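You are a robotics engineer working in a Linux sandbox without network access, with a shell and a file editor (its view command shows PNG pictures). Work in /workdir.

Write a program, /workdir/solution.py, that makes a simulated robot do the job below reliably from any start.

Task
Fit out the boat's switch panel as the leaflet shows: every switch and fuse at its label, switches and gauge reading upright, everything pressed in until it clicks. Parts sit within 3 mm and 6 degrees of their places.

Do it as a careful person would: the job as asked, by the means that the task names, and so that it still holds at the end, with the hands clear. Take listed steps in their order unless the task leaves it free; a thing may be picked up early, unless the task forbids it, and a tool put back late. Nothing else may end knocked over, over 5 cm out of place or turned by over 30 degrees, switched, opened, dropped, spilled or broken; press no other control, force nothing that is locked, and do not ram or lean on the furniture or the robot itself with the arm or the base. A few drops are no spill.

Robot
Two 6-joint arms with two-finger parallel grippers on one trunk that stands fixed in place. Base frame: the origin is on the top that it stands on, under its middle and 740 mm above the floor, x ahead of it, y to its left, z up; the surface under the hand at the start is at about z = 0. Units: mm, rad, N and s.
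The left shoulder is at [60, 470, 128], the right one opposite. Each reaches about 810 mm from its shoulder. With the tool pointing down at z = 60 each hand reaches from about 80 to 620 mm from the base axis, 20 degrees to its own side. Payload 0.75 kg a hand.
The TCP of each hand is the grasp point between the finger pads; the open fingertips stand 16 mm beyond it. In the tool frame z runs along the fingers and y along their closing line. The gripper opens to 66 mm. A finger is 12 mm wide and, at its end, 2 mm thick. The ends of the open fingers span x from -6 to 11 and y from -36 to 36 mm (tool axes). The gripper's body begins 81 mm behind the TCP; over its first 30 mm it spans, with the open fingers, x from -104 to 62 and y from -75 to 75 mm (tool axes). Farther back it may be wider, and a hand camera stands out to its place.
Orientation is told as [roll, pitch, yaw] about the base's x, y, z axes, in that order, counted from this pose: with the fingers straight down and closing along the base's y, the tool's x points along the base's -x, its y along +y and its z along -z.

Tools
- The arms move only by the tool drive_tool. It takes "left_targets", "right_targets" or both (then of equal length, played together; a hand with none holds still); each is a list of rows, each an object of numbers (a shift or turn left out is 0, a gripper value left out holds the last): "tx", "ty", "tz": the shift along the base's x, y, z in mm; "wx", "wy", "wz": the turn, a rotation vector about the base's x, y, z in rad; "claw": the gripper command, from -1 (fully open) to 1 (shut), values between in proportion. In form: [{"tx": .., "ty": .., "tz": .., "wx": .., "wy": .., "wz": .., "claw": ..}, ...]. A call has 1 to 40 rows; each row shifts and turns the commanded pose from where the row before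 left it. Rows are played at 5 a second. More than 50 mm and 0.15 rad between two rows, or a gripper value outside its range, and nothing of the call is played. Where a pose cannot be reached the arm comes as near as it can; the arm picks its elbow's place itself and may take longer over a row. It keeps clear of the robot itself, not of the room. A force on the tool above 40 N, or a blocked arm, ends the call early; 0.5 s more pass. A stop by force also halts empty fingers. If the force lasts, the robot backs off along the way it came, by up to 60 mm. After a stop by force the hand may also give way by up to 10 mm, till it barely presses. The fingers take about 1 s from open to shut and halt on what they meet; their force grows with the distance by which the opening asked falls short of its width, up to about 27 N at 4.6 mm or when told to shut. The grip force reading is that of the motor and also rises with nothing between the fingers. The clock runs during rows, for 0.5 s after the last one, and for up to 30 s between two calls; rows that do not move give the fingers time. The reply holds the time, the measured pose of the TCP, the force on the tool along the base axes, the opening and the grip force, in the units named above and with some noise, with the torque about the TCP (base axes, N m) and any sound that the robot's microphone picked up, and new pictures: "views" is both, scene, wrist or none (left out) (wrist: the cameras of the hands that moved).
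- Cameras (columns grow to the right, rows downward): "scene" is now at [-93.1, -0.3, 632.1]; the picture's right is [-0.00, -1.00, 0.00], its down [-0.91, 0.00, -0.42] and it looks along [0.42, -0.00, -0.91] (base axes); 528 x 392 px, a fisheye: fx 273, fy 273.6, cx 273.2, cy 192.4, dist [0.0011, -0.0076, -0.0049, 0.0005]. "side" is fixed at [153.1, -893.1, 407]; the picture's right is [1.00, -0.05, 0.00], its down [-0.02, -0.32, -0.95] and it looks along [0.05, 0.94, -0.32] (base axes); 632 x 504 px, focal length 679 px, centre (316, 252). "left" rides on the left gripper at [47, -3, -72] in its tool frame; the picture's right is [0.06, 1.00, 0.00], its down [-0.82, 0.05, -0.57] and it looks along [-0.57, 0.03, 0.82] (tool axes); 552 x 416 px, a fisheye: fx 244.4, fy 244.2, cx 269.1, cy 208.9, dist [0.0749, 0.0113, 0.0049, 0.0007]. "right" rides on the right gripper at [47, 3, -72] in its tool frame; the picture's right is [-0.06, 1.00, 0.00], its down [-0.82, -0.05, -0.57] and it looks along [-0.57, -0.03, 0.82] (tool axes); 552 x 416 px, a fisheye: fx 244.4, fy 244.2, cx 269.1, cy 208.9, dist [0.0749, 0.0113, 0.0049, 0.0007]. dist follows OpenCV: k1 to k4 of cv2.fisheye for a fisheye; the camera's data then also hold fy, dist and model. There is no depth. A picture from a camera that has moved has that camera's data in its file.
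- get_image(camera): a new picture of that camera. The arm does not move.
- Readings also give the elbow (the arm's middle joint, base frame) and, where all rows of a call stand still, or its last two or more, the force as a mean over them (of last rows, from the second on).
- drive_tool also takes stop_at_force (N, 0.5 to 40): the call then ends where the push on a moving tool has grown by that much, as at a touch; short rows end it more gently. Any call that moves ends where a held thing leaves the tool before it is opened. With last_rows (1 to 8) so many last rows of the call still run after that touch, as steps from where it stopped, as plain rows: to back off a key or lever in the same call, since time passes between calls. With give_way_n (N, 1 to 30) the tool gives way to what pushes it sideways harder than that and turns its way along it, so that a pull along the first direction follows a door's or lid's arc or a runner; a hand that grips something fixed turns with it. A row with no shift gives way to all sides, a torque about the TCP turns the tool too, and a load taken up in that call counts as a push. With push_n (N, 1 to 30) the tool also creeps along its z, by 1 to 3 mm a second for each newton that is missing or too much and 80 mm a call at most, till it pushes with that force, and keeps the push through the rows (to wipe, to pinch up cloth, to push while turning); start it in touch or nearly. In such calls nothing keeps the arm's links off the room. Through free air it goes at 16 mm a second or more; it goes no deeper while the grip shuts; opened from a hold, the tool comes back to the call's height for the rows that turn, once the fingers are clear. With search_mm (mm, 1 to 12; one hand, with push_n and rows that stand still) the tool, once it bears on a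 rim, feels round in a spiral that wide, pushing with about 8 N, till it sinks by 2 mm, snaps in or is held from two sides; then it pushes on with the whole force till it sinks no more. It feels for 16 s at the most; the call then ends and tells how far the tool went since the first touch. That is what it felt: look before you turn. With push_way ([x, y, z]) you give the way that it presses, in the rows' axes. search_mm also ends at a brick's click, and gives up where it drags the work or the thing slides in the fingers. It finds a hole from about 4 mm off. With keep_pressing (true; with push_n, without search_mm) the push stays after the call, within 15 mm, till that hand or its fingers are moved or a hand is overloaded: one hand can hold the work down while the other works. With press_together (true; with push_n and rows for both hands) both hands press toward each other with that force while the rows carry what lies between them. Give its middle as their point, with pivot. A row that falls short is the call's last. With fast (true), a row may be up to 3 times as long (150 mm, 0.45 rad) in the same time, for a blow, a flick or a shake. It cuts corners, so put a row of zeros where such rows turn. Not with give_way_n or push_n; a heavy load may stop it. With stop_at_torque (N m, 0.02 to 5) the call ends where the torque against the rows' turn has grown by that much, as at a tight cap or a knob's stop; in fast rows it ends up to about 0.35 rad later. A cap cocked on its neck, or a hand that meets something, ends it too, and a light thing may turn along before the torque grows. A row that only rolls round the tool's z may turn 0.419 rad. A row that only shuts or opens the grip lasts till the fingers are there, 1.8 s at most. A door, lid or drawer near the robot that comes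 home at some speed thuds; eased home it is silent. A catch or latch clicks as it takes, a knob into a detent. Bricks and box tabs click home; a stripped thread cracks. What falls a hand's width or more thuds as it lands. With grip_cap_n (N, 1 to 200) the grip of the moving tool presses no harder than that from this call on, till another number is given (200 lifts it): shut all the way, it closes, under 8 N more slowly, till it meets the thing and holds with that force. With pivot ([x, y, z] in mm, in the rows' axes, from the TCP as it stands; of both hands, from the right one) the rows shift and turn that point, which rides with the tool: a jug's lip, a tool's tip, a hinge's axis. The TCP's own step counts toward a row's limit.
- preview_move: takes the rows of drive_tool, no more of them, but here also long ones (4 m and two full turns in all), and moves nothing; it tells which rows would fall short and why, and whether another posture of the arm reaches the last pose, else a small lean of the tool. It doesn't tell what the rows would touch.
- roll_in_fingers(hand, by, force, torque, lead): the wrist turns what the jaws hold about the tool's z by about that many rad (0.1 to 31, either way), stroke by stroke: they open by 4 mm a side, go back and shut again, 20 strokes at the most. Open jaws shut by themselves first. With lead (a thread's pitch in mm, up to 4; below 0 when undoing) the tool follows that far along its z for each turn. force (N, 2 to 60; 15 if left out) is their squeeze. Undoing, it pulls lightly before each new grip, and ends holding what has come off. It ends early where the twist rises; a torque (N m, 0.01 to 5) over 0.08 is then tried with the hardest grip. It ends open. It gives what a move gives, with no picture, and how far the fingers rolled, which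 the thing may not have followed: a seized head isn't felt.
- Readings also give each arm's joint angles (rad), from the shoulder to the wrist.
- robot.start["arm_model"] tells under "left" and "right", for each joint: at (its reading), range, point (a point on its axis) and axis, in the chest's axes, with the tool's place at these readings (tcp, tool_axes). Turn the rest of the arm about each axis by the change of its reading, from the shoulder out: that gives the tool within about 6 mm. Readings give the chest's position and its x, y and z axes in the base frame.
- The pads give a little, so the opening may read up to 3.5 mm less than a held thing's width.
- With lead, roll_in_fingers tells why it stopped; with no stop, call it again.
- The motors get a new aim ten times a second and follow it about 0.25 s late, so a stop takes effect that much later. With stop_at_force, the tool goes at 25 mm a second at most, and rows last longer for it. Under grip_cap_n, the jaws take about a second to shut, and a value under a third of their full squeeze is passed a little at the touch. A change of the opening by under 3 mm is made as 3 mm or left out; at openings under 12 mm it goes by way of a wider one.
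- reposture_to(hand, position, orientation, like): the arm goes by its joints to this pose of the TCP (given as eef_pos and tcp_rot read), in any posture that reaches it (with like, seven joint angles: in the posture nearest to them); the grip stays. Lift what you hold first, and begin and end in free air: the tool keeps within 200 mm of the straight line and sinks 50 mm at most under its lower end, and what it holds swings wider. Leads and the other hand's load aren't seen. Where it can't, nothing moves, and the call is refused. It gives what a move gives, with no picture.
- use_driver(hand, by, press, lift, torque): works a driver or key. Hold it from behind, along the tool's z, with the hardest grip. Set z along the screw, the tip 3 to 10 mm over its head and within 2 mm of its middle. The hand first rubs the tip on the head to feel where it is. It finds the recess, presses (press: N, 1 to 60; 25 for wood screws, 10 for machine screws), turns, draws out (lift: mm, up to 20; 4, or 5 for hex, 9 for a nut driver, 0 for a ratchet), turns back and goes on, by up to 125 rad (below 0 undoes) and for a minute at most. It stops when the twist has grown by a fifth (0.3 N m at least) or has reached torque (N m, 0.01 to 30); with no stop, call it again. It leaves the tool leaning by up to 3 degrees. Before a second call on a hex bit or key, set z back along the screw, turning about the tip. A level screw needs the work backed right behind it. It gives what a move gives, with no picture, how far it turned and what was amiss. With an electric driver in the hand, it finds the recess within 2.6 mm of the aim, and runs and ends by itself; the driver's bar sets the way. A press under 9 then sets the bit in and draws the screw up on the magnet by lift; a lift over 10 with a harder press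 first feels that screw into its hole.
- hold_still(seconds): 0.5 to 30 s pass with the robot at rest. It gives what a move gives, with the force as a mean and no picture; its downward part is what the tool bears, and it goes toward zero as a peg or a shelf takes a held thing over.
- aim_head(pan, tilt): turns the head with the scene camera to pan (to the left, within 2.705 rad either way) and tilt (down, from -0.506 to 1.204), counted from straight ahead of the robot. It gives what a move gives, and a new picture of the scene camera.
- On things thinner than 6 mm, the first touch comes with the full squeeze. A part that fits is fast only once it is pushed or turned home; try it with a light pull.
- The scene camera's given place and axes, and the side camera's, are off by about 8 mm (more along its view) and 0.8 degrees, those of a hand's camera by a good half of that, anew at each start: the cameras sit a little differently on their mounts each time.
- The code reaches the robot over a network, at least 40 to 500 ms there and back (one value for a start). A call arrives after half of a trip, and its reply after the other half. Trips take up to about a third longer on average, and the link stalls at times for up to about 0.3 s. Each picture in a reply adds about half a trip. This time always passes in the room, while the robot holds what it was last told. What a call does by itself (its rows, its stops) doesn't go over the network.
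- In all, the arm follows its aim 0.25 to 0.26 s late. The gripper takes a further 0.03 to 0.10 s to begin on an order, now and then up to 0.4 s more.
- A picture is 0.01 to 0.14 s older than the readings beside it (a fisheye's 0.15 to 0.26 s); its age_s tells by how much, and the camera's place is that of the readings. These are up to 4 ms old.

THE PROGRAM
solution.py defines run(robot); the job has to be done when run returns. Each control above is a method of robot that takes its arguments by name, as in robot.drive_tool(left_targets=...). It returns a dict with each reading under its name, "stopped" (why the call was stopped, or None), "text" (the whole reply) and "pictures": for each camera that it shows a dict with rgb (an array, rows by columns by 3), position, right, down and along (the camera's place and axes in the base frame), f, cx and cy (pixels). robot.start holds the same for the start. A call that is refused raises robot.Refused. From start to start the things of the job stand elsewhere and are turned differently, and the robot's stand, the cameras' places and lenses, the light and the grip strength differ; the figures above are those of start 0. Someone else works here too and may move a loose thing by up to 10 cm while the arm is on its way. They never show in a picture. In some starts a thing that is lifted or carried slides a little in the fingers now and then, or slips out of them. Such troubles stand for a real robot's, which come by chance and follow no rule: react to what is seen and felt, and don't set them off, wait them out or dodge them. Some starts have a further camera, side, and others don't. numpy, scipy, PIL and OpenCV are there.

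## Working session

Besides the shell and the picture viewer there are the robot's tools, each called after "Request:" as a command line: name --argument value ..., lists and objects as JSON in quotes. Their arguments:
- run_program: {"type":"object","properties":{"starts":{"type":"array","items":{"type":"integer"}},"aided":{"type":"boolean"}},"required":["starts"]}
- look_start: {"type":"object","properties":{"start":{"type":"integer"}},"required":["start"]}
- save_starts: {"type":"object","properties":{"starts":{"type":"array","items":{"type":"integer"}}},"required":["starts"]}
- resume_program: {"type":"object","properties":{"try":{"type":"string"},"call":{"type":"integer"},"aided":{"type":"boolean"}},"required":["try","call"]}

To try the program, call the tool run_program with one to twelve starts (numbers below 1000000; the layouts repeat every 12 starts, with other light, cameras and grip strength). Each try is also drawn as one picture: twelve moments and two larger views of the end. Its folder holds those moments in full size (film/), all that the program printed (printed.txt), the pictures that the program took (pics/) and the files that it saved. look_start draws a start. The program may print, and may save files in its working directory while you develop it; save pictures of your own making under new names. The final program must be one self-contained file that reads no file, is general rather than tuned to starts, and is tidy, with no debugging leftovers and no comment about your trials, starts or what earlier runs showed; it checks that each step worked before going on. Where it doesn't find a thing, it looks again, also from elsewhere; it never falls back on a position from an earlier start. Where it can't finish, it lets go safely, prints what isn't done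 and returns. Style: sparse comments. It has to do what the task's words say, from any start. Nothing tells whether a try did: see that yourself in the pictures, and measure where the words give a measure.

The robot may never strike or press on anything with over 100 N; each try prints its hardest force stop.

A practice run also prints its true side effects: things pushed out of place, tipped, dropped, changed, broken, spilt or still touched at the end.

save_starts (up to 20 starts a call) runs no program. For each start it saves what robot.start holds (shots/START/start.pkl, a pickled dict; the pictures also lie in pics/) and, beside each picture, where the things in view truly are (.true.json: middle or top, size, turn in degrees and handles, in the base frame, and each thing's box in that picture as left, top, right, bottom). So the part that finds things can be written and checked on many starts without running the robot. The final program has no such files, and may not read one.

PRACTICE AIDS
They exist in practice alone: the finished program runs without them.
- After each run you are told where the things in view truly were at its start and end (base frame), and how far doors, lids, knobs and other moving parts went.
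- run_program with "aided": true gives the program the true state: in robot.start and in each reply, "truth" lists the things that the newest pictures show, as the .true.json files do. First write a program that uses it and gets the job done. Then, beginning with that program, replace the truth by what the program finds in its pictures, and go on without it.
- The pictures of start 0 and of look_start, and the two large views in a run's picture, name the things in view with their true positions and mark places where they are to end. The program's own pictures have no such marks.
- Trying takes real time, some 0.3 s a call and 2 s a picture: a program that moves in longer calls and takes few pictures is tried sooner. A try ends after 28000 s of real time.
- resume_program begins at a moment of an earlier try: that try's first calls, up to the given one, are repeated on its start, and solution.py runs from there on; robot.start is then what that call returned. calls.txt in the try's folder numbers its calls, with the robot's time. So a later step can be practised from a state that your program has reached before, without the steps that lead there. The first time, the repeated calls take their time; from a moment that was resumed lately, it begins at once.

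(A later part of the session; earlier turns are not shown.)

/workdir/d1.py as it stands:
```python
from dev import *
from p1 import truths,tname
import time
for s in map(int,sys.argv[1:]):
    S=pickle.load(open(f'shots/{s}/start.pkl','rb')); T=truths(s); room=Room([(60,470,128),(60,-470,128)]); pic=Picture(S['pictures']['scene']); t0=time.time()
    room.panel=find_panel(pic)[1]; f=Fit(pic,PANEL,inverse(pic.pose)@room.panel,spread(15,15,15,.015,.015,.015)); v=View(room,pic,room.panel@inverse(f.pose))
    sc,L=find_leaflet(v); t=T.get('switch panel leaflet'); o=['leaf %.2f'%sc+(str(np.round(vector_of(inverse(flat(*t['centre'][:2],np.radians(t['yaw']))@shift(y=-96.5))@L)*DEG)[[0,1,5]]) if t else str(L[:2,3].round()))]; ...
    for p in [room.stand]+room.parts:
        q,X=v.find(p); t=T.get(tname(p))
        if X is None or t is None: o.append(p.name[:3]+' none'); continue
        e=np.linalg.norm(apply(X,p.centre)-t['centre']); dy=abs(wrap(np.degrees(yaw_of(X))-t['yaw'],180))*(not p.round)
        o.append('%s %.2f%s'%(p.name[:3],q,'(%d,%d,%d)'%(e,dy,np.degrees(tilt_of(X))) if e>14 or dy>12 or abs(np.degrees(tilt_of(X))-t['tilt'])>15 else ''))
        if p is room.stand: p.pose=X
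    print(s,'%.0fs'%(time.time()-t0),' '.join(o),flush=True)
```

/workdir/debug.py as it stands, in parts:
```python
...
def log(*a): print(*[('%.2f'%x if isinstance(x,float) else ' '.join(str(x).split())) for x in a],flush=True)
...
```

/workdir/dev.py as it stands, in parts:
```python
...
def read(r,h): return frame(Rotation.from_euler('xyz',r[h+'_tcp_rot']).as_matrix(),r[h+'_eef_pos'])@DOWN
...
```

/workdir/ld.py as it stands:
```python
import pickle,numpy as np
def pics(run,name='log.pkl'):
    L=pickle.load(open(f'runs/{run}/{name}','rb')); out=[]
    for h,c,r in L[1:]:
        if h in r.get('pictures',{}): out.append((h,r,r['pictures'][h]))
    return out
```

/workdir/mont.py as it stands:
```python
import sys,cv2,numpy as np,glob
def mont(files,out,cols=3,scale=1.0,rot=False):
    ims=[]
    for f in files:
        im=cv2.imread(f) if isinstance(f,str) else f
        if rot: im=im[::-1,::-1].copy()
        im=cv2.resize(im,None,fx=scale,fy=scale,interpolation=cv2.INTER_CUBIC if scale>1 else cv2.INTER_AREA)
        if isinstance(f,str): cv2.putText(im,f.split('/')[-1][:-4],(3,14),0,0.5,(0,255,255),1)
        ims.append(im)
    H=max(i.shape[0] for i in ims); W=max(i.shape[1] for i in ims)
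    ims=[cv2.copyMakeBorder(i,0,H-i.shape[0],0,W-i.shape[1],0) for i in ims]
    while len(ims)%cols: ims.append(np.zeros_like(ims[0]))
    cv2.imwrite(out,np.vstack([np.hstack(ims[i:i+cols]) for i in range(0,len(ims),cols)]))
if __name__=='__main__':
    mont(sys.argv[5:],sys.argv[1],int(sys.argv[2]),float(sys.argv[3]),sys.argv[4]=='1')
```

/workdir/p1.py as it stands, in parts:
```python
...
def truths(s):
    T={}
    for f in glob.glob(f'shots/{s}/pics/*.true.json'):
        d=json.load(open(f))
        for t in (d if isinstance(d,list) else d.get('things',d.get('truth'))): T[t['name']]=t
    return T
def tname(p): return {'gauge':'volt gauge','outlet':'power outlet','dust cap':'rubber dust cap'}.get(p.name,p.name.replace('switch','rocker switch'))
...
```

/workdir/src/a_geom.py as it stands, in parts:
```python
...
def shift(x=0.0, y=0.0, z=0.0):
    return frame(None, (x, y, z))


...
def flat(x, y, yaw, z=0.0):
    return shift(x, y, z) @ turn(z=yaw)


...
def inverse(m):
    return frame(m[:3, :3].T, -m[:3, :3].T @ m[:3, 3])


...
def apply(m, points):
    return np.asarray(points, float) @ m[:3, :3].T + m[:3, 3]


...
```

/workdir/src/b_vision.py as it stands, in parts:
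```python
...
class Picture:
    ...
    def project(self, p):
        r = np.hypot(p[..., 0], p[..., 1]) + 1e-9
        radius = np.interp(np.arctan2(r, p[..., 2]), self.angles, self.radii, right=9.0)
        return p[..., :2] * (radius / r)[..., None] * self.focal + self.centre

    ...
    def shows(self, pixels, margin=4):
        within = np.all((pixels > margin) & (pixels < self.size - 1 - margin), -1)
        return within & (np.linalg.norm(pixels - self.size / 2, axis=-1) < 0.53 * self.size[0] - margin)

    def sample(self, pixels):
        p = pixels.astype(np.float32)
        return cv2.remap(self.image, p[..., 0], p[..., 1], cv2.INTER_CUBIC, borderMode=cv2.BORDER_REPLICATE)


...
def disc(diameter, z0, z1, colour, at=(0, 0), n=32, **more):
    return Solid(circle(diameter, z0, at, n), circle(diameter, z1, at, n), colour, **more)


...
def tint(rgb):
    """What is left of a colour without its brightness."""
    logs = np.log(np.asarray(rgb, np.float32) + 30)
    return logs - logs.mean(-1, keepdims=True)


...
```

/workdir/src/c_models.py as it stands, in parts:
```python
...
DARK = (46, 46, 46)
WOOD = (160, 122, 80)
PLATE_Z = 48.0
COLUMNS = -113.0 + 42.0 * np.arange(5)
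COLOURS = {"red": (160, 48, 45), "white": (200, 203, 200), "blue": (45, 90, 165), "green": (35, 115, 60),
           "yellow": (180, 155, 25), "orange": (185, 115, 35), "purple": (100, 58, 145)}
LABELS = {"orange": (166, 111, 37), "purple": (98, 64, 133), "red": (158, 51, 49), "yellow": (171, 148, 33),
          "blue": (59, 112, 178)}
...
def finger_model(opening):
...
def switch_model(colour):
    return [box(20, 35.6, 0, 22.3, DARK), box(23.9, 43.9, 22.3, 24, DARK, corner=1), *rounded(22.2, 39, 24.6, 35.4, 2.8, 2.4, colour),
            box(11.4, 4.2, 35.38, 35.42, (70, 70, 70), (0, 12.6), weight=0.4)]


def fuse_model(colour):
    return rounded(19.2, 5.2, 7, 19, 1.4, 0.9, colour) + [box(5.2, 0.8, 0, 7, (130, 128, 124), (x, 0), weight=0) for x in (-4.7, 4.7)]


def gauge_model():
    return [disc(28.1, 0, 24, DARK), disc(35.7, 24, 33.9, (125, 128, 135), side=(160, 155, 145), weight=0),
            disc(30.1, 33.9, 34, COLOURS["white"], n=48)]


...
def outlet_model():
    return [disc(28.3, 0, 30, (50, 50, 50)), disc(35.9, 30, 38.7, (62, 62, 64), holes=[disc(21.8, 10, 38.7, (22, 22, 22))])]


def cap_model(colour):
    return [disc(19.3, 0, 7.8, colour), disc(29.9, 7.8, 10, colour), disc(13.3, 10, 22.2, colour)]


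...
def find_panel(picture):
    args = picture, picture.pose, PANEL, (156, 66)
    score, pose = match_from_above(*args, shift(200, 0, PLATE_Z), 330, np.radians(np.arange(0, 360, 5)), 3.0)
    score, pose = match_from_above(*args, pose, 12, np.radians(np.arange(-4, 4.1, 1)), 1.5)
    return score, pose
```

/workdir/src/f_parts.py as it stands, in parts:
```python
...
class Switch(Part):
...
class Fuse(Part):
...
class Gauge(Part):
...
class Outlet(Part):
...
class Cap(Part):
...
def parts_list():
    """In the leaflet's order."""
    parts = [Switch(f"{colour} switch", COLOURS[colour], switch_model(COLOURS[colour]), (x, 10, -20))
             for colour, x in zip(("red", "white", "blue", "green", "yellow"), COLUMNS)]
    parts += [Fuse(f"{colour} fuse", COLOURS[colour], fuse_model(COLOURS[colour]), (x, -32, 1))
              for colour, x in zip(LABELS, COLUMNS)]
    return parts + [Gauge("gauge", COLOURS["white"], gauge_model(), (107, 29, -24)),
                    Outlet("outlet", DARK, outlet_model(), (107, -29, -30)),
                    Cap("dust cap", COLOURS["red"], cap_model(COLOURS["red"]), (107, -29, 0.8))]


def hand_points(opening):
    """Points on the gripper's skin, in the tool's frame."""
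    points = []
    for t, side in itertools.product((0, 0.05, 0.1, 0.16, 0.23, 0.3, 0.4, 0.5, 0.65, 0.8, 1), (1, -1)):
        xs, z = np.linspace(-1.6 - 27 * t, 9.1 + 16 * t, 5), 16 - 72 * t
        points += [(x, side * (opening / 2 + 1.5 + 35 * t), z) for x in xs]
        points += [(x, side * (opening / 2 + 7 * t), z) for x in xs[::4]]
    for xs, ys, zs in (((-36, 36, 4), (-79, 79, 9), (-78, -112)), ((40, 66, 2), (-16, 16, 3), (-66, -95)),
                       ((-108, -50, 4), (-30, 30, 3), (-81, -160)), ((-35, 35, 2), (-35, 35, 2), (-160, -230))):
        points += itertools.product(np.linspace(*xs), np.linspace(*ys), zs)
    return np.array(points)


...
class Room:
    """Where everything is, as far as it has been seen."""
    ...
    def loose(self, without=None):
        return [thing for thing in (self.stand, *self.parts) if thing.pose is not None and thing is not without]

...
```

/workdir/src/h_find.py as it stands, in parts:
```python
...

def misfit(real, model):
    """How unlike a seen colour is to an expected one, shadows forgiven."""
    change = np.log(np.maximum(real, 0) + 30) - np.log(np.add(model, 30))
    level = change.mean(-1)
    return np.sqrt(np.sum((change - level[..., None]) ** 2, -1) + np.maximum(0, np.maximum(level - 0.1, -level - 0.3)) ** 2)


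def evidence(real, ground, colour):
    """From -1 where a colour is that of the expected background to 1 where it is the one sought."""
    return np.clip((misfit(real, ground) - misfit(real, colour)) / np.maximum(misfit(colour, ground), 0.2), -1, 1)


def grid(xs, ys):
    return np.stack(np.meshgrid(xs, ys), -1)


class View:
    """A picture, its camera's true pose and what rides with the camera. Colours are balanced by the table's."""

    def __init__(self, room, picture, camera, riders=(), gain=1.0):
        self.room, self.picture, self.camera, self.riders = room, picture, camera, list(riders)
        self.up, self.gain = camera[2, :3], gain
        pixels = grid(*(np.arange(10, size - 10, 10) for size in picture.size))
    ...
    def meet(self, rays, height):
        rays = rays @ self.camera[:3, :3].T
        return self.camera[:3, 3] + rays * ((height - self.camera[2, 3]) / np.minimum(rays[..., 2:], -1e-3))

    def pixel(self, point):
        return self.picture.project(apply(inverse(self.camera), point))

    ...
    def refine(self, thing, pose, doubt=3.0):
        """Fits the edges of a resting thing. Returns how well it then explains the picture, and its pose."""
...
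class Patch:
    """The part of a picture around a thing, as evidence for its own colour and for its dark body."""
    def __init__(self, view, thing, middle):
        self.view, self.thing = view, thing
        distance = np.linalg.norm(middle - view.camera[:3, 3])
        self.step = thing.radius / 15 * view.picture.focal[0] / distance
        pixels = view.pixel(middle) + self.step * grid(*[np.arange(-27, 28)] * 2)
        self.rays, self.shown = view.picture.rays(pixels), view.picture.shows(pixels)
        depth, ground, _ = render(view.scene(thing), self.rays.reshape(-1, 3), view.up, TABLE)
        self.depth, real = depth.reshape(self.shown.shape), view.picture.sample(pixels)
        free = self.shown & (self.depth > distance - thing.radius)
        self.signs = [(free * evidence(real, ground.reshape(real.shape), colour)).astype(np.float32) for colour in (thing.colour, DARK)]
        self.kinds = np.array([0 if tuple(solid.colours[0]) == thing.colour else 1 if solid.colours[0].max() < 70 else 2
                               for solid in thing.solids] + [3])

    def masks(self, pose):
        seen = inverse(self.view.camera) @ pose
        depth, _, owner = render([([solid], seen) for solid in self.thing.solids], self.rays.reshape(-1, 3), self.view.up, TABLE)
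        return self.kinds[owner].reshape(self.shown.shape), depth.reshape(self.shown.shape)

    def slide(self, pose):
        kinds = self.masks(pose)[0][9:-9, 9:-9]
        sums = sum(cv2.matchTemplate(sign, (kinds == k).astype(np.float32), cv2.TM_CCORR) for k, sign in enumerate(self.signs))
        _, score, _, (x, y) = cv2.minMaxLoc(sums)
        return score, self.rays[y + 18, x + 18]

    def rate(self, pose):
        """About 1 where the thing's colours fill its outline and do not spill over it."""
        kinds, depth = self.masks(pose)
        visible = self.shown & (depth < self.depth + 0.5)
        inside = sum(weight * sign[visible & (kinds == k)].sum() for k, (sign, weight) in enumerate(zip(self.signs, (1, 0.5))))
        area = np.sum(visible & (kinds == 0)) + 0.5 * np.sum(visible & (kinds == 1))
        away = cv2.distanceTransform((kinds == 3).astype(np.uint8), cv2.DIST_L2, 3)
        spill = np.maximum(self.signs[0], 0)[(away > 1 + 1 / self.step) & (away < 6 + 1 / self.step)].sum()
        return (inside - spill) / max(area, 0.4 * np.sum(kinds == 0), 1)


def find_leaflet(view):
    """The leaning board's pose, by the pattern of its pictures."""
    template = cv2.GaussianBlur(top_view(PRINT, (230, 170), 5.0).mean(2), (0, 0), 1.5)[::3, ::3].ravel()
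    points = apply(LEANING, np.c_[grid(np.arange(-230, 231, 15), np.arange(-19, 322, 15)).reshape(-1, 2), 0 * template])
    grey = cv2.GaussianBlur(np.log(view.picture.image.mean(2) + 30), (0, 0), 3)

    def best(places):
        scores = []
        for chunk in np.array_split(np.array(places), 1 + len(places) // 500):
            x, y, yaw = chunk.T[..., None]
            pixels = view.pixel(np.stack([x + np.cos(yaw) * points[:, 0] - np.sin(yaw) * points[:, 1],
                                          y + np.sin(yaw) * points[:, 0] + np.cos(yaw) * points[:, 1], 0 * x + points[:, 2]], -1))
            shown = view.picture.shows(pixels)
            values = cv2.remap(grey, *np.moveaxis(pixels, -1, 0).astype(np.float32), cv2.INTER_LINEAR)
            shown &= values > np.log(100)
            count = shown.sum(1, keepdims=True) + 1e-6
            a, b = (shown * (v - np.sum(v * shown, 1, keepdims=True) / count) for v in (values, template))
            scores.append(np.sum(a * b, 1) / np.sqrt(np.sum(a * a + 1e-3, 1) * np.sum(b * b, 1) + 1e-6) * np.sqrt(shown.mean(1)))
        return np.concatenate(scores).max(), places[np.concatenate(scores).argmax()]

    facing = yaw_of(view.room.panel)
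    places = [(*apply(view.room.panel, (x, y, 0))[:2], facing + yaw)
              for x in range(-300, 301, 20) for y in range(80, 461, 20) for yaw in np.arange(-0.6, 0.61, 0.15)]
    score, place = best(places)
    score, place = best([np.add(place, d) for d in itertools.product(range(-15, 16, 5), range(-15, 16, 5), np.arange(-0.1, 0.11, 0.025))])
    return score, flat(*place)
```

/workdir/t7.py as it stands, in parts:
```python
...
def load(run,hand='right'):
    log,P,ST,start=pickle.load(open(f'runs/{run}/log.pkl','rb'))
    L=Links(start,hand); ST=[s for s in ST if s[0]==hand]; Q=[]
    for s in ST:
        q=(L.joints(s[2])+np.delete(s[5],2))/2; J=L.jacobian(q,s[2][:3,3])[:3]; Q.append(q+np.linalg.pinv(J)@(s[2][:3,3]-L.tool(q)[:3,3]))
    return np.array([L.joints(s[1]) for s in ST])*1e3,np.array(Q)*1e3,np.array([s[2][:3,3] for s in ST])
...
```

```bash
cd /workdir && cat > d2.py <<'E'
from dev import *
from p1 import truths,tname
from collections import defaultdict
import os
C=defaultdict(list)
def gather(v,room,T,key):
    for p in [room.stand]+room.parts:
        t=T.get(tname(p))
        if t and t['tilt']<5: p.pose=flat(*t['centre'][:2],np.radians(t['yaw']),t['foot_top_z'][0])
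    for p in room.loose():
        X=p.pose; m=apply(X,p.centre)
        if not v.picture.shows(v.pixel(m),20): continue
        pa=Patch(v,p,m); sc,ray=pa.slide(X); X=shift(*v.meet(ray,m[2])-m)@X; X=v.refine(p,X)[1]
        pa=Patch(v,p,apply(X,p.centre)); k,d=pa.masks(X); M=cv2.erode(((k==0)&(d<pa.depth+.5)&pa.shown).astype(np.uint8),np.ones((3,3)))>0
        if M.sum()>15: C[p.name,key].append(np.median(v.picture.sample(v.picture.project(pa.rays))[M],0))
for s in range(25):
    S=pickle.load(open(f'shots/{s}/start.pkl','rb')); T=truths(s); room=Room([(60,470,128),(60,-470,128)]); pic=Picture(S['pictures']['scene'])
    P=find_panel(pic)[1]; room.panel=P; v=View(room,pic,pic.pose); gather(v,room,T,'scene')
K=pickle.load(open('runs/024_start0/log.pkl','rb'))
for k in K:
    if k['tag']=='pre':
        room=Room([(60,470,128),(60,-470,128)]); room.panel=k['panel']; v=View(room,Picture(k['pic']),k['tool']@k['mount'],[(finger_model(k['opening']),inverse(k['mount']))]); gather(v,room,{t['name']:t for t in k['truth']},'hand')
for p in [room.stand]+room.parts:
    print(p.name,p.colour,*[str(np.percentile(C[p.name,key],(15,50,85),axis=0).round().astype(int).tolist()) for key in ('scene','hand') if C[p.name,key]])
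E
OMP_NUM_THREADS=1 python3 d2.py
```

```text
fuse stand (160, 122, 80) [[134, 110, 80], [140, 114, 83], [145, 120, 87]] [[141, 114, 81], [145, 119, 85], [153, 125, 90]]
red switch (160, 48, 45) [[156, 57, 53], [165, 61, 58], [173, 72, 68]] [[124, 51, 47], [129, 60, 57], [156, 64, 62]]
white switch (200, 203, 200) [[201, 203, 199], [212, 214, 210], [221, 221, 216]] [[136, 137, 142], [174, 172, 172], [200, 201, 198]]
blue switch (45, 90, 165) [[53, 80, 141], [55, 84, 148], [60, 89, 157]] [[40, 62, 110], [47, 75, 123], [58, 80, 140]]
green switch (35, 115, 60) [[60, 119, 73], [63, 126, 75], [68, 130, 82]] [[54, 104, 61], [58, 116, 70], [71, 127, 81]]
yellow switch (180, 155, 25) [[180, 150, 43], [187, 157, 47], [194, 162, 52]] [[153, 124, 31], [177, 147, 44], [191, 160, 56]]
orange fuse (185, 115, 35) [[117, 80, 37], [125, 86, 42], [136, 95, 48]] [[117, 79, 42], [147, 109, 46], [173, 113, 64]]
purple fuse (100, 58, 145) [[80, 56, 72], [88, 62, 85], [105, 79, 100]] [[77, 51, 62], [86, 62, 90], [107, 78, 125]]
red fuse (160, 48, 45) [[108, 56, 40], [124, 64, 48], [140, 75, 56]] [[103, 27, 18], [122, 48, 39], [152, 64, 54]]
yellow fuse (180, 155, 25) [[120, 97, 36], [130, 106, 43], [144, 116, 49]] [[124, 101, 15], [153, 131, 37], [187, 162, 53]]
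blue fuse (45, 90, 165) [[71, 78, 103], [79, 89, 117], [89, 105, 133]] [[40, 75, 119], [53, 101, 154], [63, 113, 177]]
gauge (200, 203, 200) [[214, 216, 213], [222, 224, 224], [236, 235, 235]] [[142, 141, 136], [211, 212, 208], [224, 223, 219]]
outlet (46, 46, 46)
dust cap (160, 48, 45) [[113, 40, 34], [118, 43, 37], [129, 46, 41]] [[94, 34, 30], [99, 36, 32], [125, 40, 38]]
```

```bash
cd /workdir && python3 - <<'E'
p='/workdir/src/h_find.py'; s=open(p).read()
old=s[s.index("def misfit"):s.index("def grid")]
s=s.replace(old,'''def evidence(real, ground, colour):
    """From -1 where a colour is not the one sought to 1 where it is; 0 where the background has that colour."""
    weight = 0.15 if np.linalg.norm(tint(colour)) > 0.2 else 0.6

    def features(rgb):
        return tint(np.maximum(rgb, 0)) + weight * np.log(np.maximum(rgb, 0) + 30).mean(-1, keepdims=True)

    way, got = features(colour) - features(ground), features(real) - features(ground)
    size = np.linalg.norm(way, axis=-1) + 1e-3
    share = np.clip(np.sum(got * way, -1) / size ** 2, 0, 1.5)
    off = np.linalg.norm(got - share[..., None] * way, axis=-1) / (0.06 + 0.25 * size * np.maximum(share, 0.5))
    return (2 * np.clip((share - 0.15) / 0.55, 0, 1) * np.exp(-off ** 2 / 2) - 1) * np.clip(size / 0.1 - 0.7, 0, 1)


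''')
s=s.replace('''        self.signs = [(free * evidence(real, ground.reshape(real.shape), colour)).astype(np.float32) for colour in (thing.colour, DARK)]
''','''        ground = ground.reshape(real.shape)
        real = real * np.clip(np.median((ground.sum(2) / (real.sum(2) + 1))[free]) if free.any() else 1, 0.85, 1.6)
        self.signs = [(free * evidence(real, ground, colour)).astype(np.float32) for colour in (thing.colour, DARK)]
''')
old=s[s.index("        inside = sum(weight"):s.index("def find_leaflet")]
s=s.replace(old,'''        away = cv2.distanceTransform((kinds == 3).astype(np.uint8), cv2.DIST_L2, 3) - 1 / self.step
        score = area = 0
        for k, weight in enumerate((1, 0.5 * (1 in self.kinds))):
            score += weight * (self.signs[k][visible & (kinds == k)].sum() - np.maximum(self.signs[k], 0)[(away > 1) & (away < 6)].sum())
            area += weight * max(np.sum(visible & (kinds == k)), 0.4 * np.sum(kinds == k))
        return score / max(area, 1)


''')
open(p,'w').write(s)
p='/workdir/src/c_models.py'; s=open(p).read()
old=s[s.index("COLOURS = {"):s.index("LABELS = {")]
s=s.replace(old,'''SWITCHES = {"red": (160, 54, 52), "white": (208, 210, 206), "blue": (50, 80, 145), "green": (56, 122, 70),
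            "yellow": (185, 154, 43)}
FUSES = {"orange": (178, 113, 42), "purple": (102, 64, 136), "red": (155, 50, 45), "yellow": (180, 155, 38),
         "blue": (55, 105, 170)}
DIAL, RUBBER = (218, 219, 216), (126, 40, 36)
''').replace("WOOD = (160, 122, 80)","WOOD = (144, 117, 84)").replace('COLOURS["white"]','DIAL')
open(p,'w').write(s)
p='/workdir/src/f_parts.py'; s=open(p).read()
old=s[s.index("    parts = [Switch("):s.index("def hand_points")]
s=s.replace(old,'''    parts = [Switch(f"{name} switch", rgb, switch_model(rgb), (x, 10, -20)) for (name, rgb), x in zip(SWITCHES.items(), COLUMNS)]
    parts += [Fuse(f"{name} fuse", rgb, fuse_model(rgb), (x, -32, 1)) for (name, rgb), x in zip(FUSES.items(), COLUMNS)]
    return parts + [Gauge("gauge", DIAL, gauge_model(), (107, 29, -24)), Outlet("outlet", (55, 55, 56), outlet_model(), (107, -29, -30)),
                    Cap("dust cap", RUBBER, cap_model(RUBBER), (107, -29, 0.8))]


''')
open(p,'w').write(s)
p='/workdir/src/c_models.py'; s=open(p).read()
s=s.replace("disc(28.3, 0, 30, (50, 50, 50)), disc(35.9, 30, 38.7, (62, 62, 64),","disc(28.3, 0, 30, (55, 55, 56)), disc(35.9, 30, 38.7, (55, 55, 56),")
open(p,'w').write(s)
E
sed -i "s/if p is room.stand: p.pose=X/if q>.45 and 'fuse' not in p.name[-4:]: p.pose=X/; s/for p in \[room.stand\]+room.parts:/for p in [room.stand]+room.parts[:5]+room.parts[10:]+room.parts[5:10]:/" d1.py
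export OMP_NUM_THREADS=1; python3 d1.py 0 1 2 3 4 5 > o1.txt 2>&1 &  python3 d1.py 6 7 8 9 10 11 > o2.txt 2>&1; wait; cat o1.txt o2.txt | cut -d']' -f2
```

```text
 fus 0.55 red 0.58 whi 0.60 blu 0.75 gre 0.60 yel 0.69 gau 0.88 out 0.66 dus 0.60(8,0,124) ora 0.09 pur 0.11 red none yel 0.10 blu none
 fus 0.50 red 0.66 whi 0.61 blu 0.75 gre 0.61 yel 0.70 gau 0.93 out 0.52(599,0,179) dus 0.68 ora 0.18 pur none red none yel 0.11 blu none
 fus 0.47 red 0.65 whi 0.63 blu 0.74 gre 0.58 yel 0.69 gau 0.93 out 0.71 dus 0.65(8,0,55) ora none pur 0.09 red 0.15(204,68,90) yel none blu none
 fus 0.57 red 0.61 whi 0.64 blu 0.78 gre 0.62 yel 0.71 gau 0.93 out 0.67 dus 0.66(14,0,55) ora 0.41 pur 0.22 red none yel 0.42 blu 0.19
 fus 0.44(15,0,0) red 0.69 whi 0.59 blu 0.69 gre 0.63 yel 0.69 gau 0.92(15,0,0) out 0.89(18,0,83) dus 0.74(17,0,0) ora 0.67(32,21,90) pur none red 0.24(24,14,90) yel 0.57(34,3,90) blu none
 fus 0.60 red 0.68 whi 0.61 blu 0.77 gre 0.64 yel 0.70 gau 0.92 out 0.55(127,0,82) dus 0.71 ora 0.11 pur 0.13 red none yel 0.10 blu none
 fus 0.50 red 0.49 whi 0.54(15,3,0) blu 0.76(17,0,0) gre 0.53 yel 0.61 gau 0.94 out 0.39(481,0,82) dus 0.70 ora none pur none red none yel none blu none
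 fus 0.57(19,0,0) red 0.69 whi 0.62 blu 0.77(15,1,0) gre 0.63(16,1,0) yel 0.70 gau 0.94(17,0,0) out 0.63(19,0,0) dus 0.71(21,0,0) ora 0.21(18,1,0) pur 0.28(19,0,0) red none yel 0.30(18,1,0) blu 0.24(18,0,0)
 fus 0.52 red 0.64 whi 0.65 blu 0.80 gre 0.62 yel 0.73 gau 0.92 out 0.70 dus 0.82 ora 0.25 pur 0.17 red none yel 0.47 blu 0.16
 fus 0.53 red 0.66 whi 0.65 blu 0.75 gre 0.43 yel 0.71 gau 0.92 out 0.38(194,0,0) dus 0.73 ora 0.10 pur 0.25 red none yel 0.09(429,49,90) blu 0.37
 fus 0.61 red 0.59 whi 0.59 blu 0.73 gre 0.54 yel 0.69 gau 0.88 out 0.70 dus 0.73 ora 0.38 pur 0.33 red none yel 0.28 blu 0.24
 fus 0.54 red 0.64 whi 0.60 blu 0.73(14,1,0) gre 0.53 yel 0.67(14,0,0) gau 0.91 out 0.66(14,0,0) dus 0.63(10,0,55) ora 0.20(14,0,0) pur none red none yel 0.35 blu 0.15(14,0,0)
```

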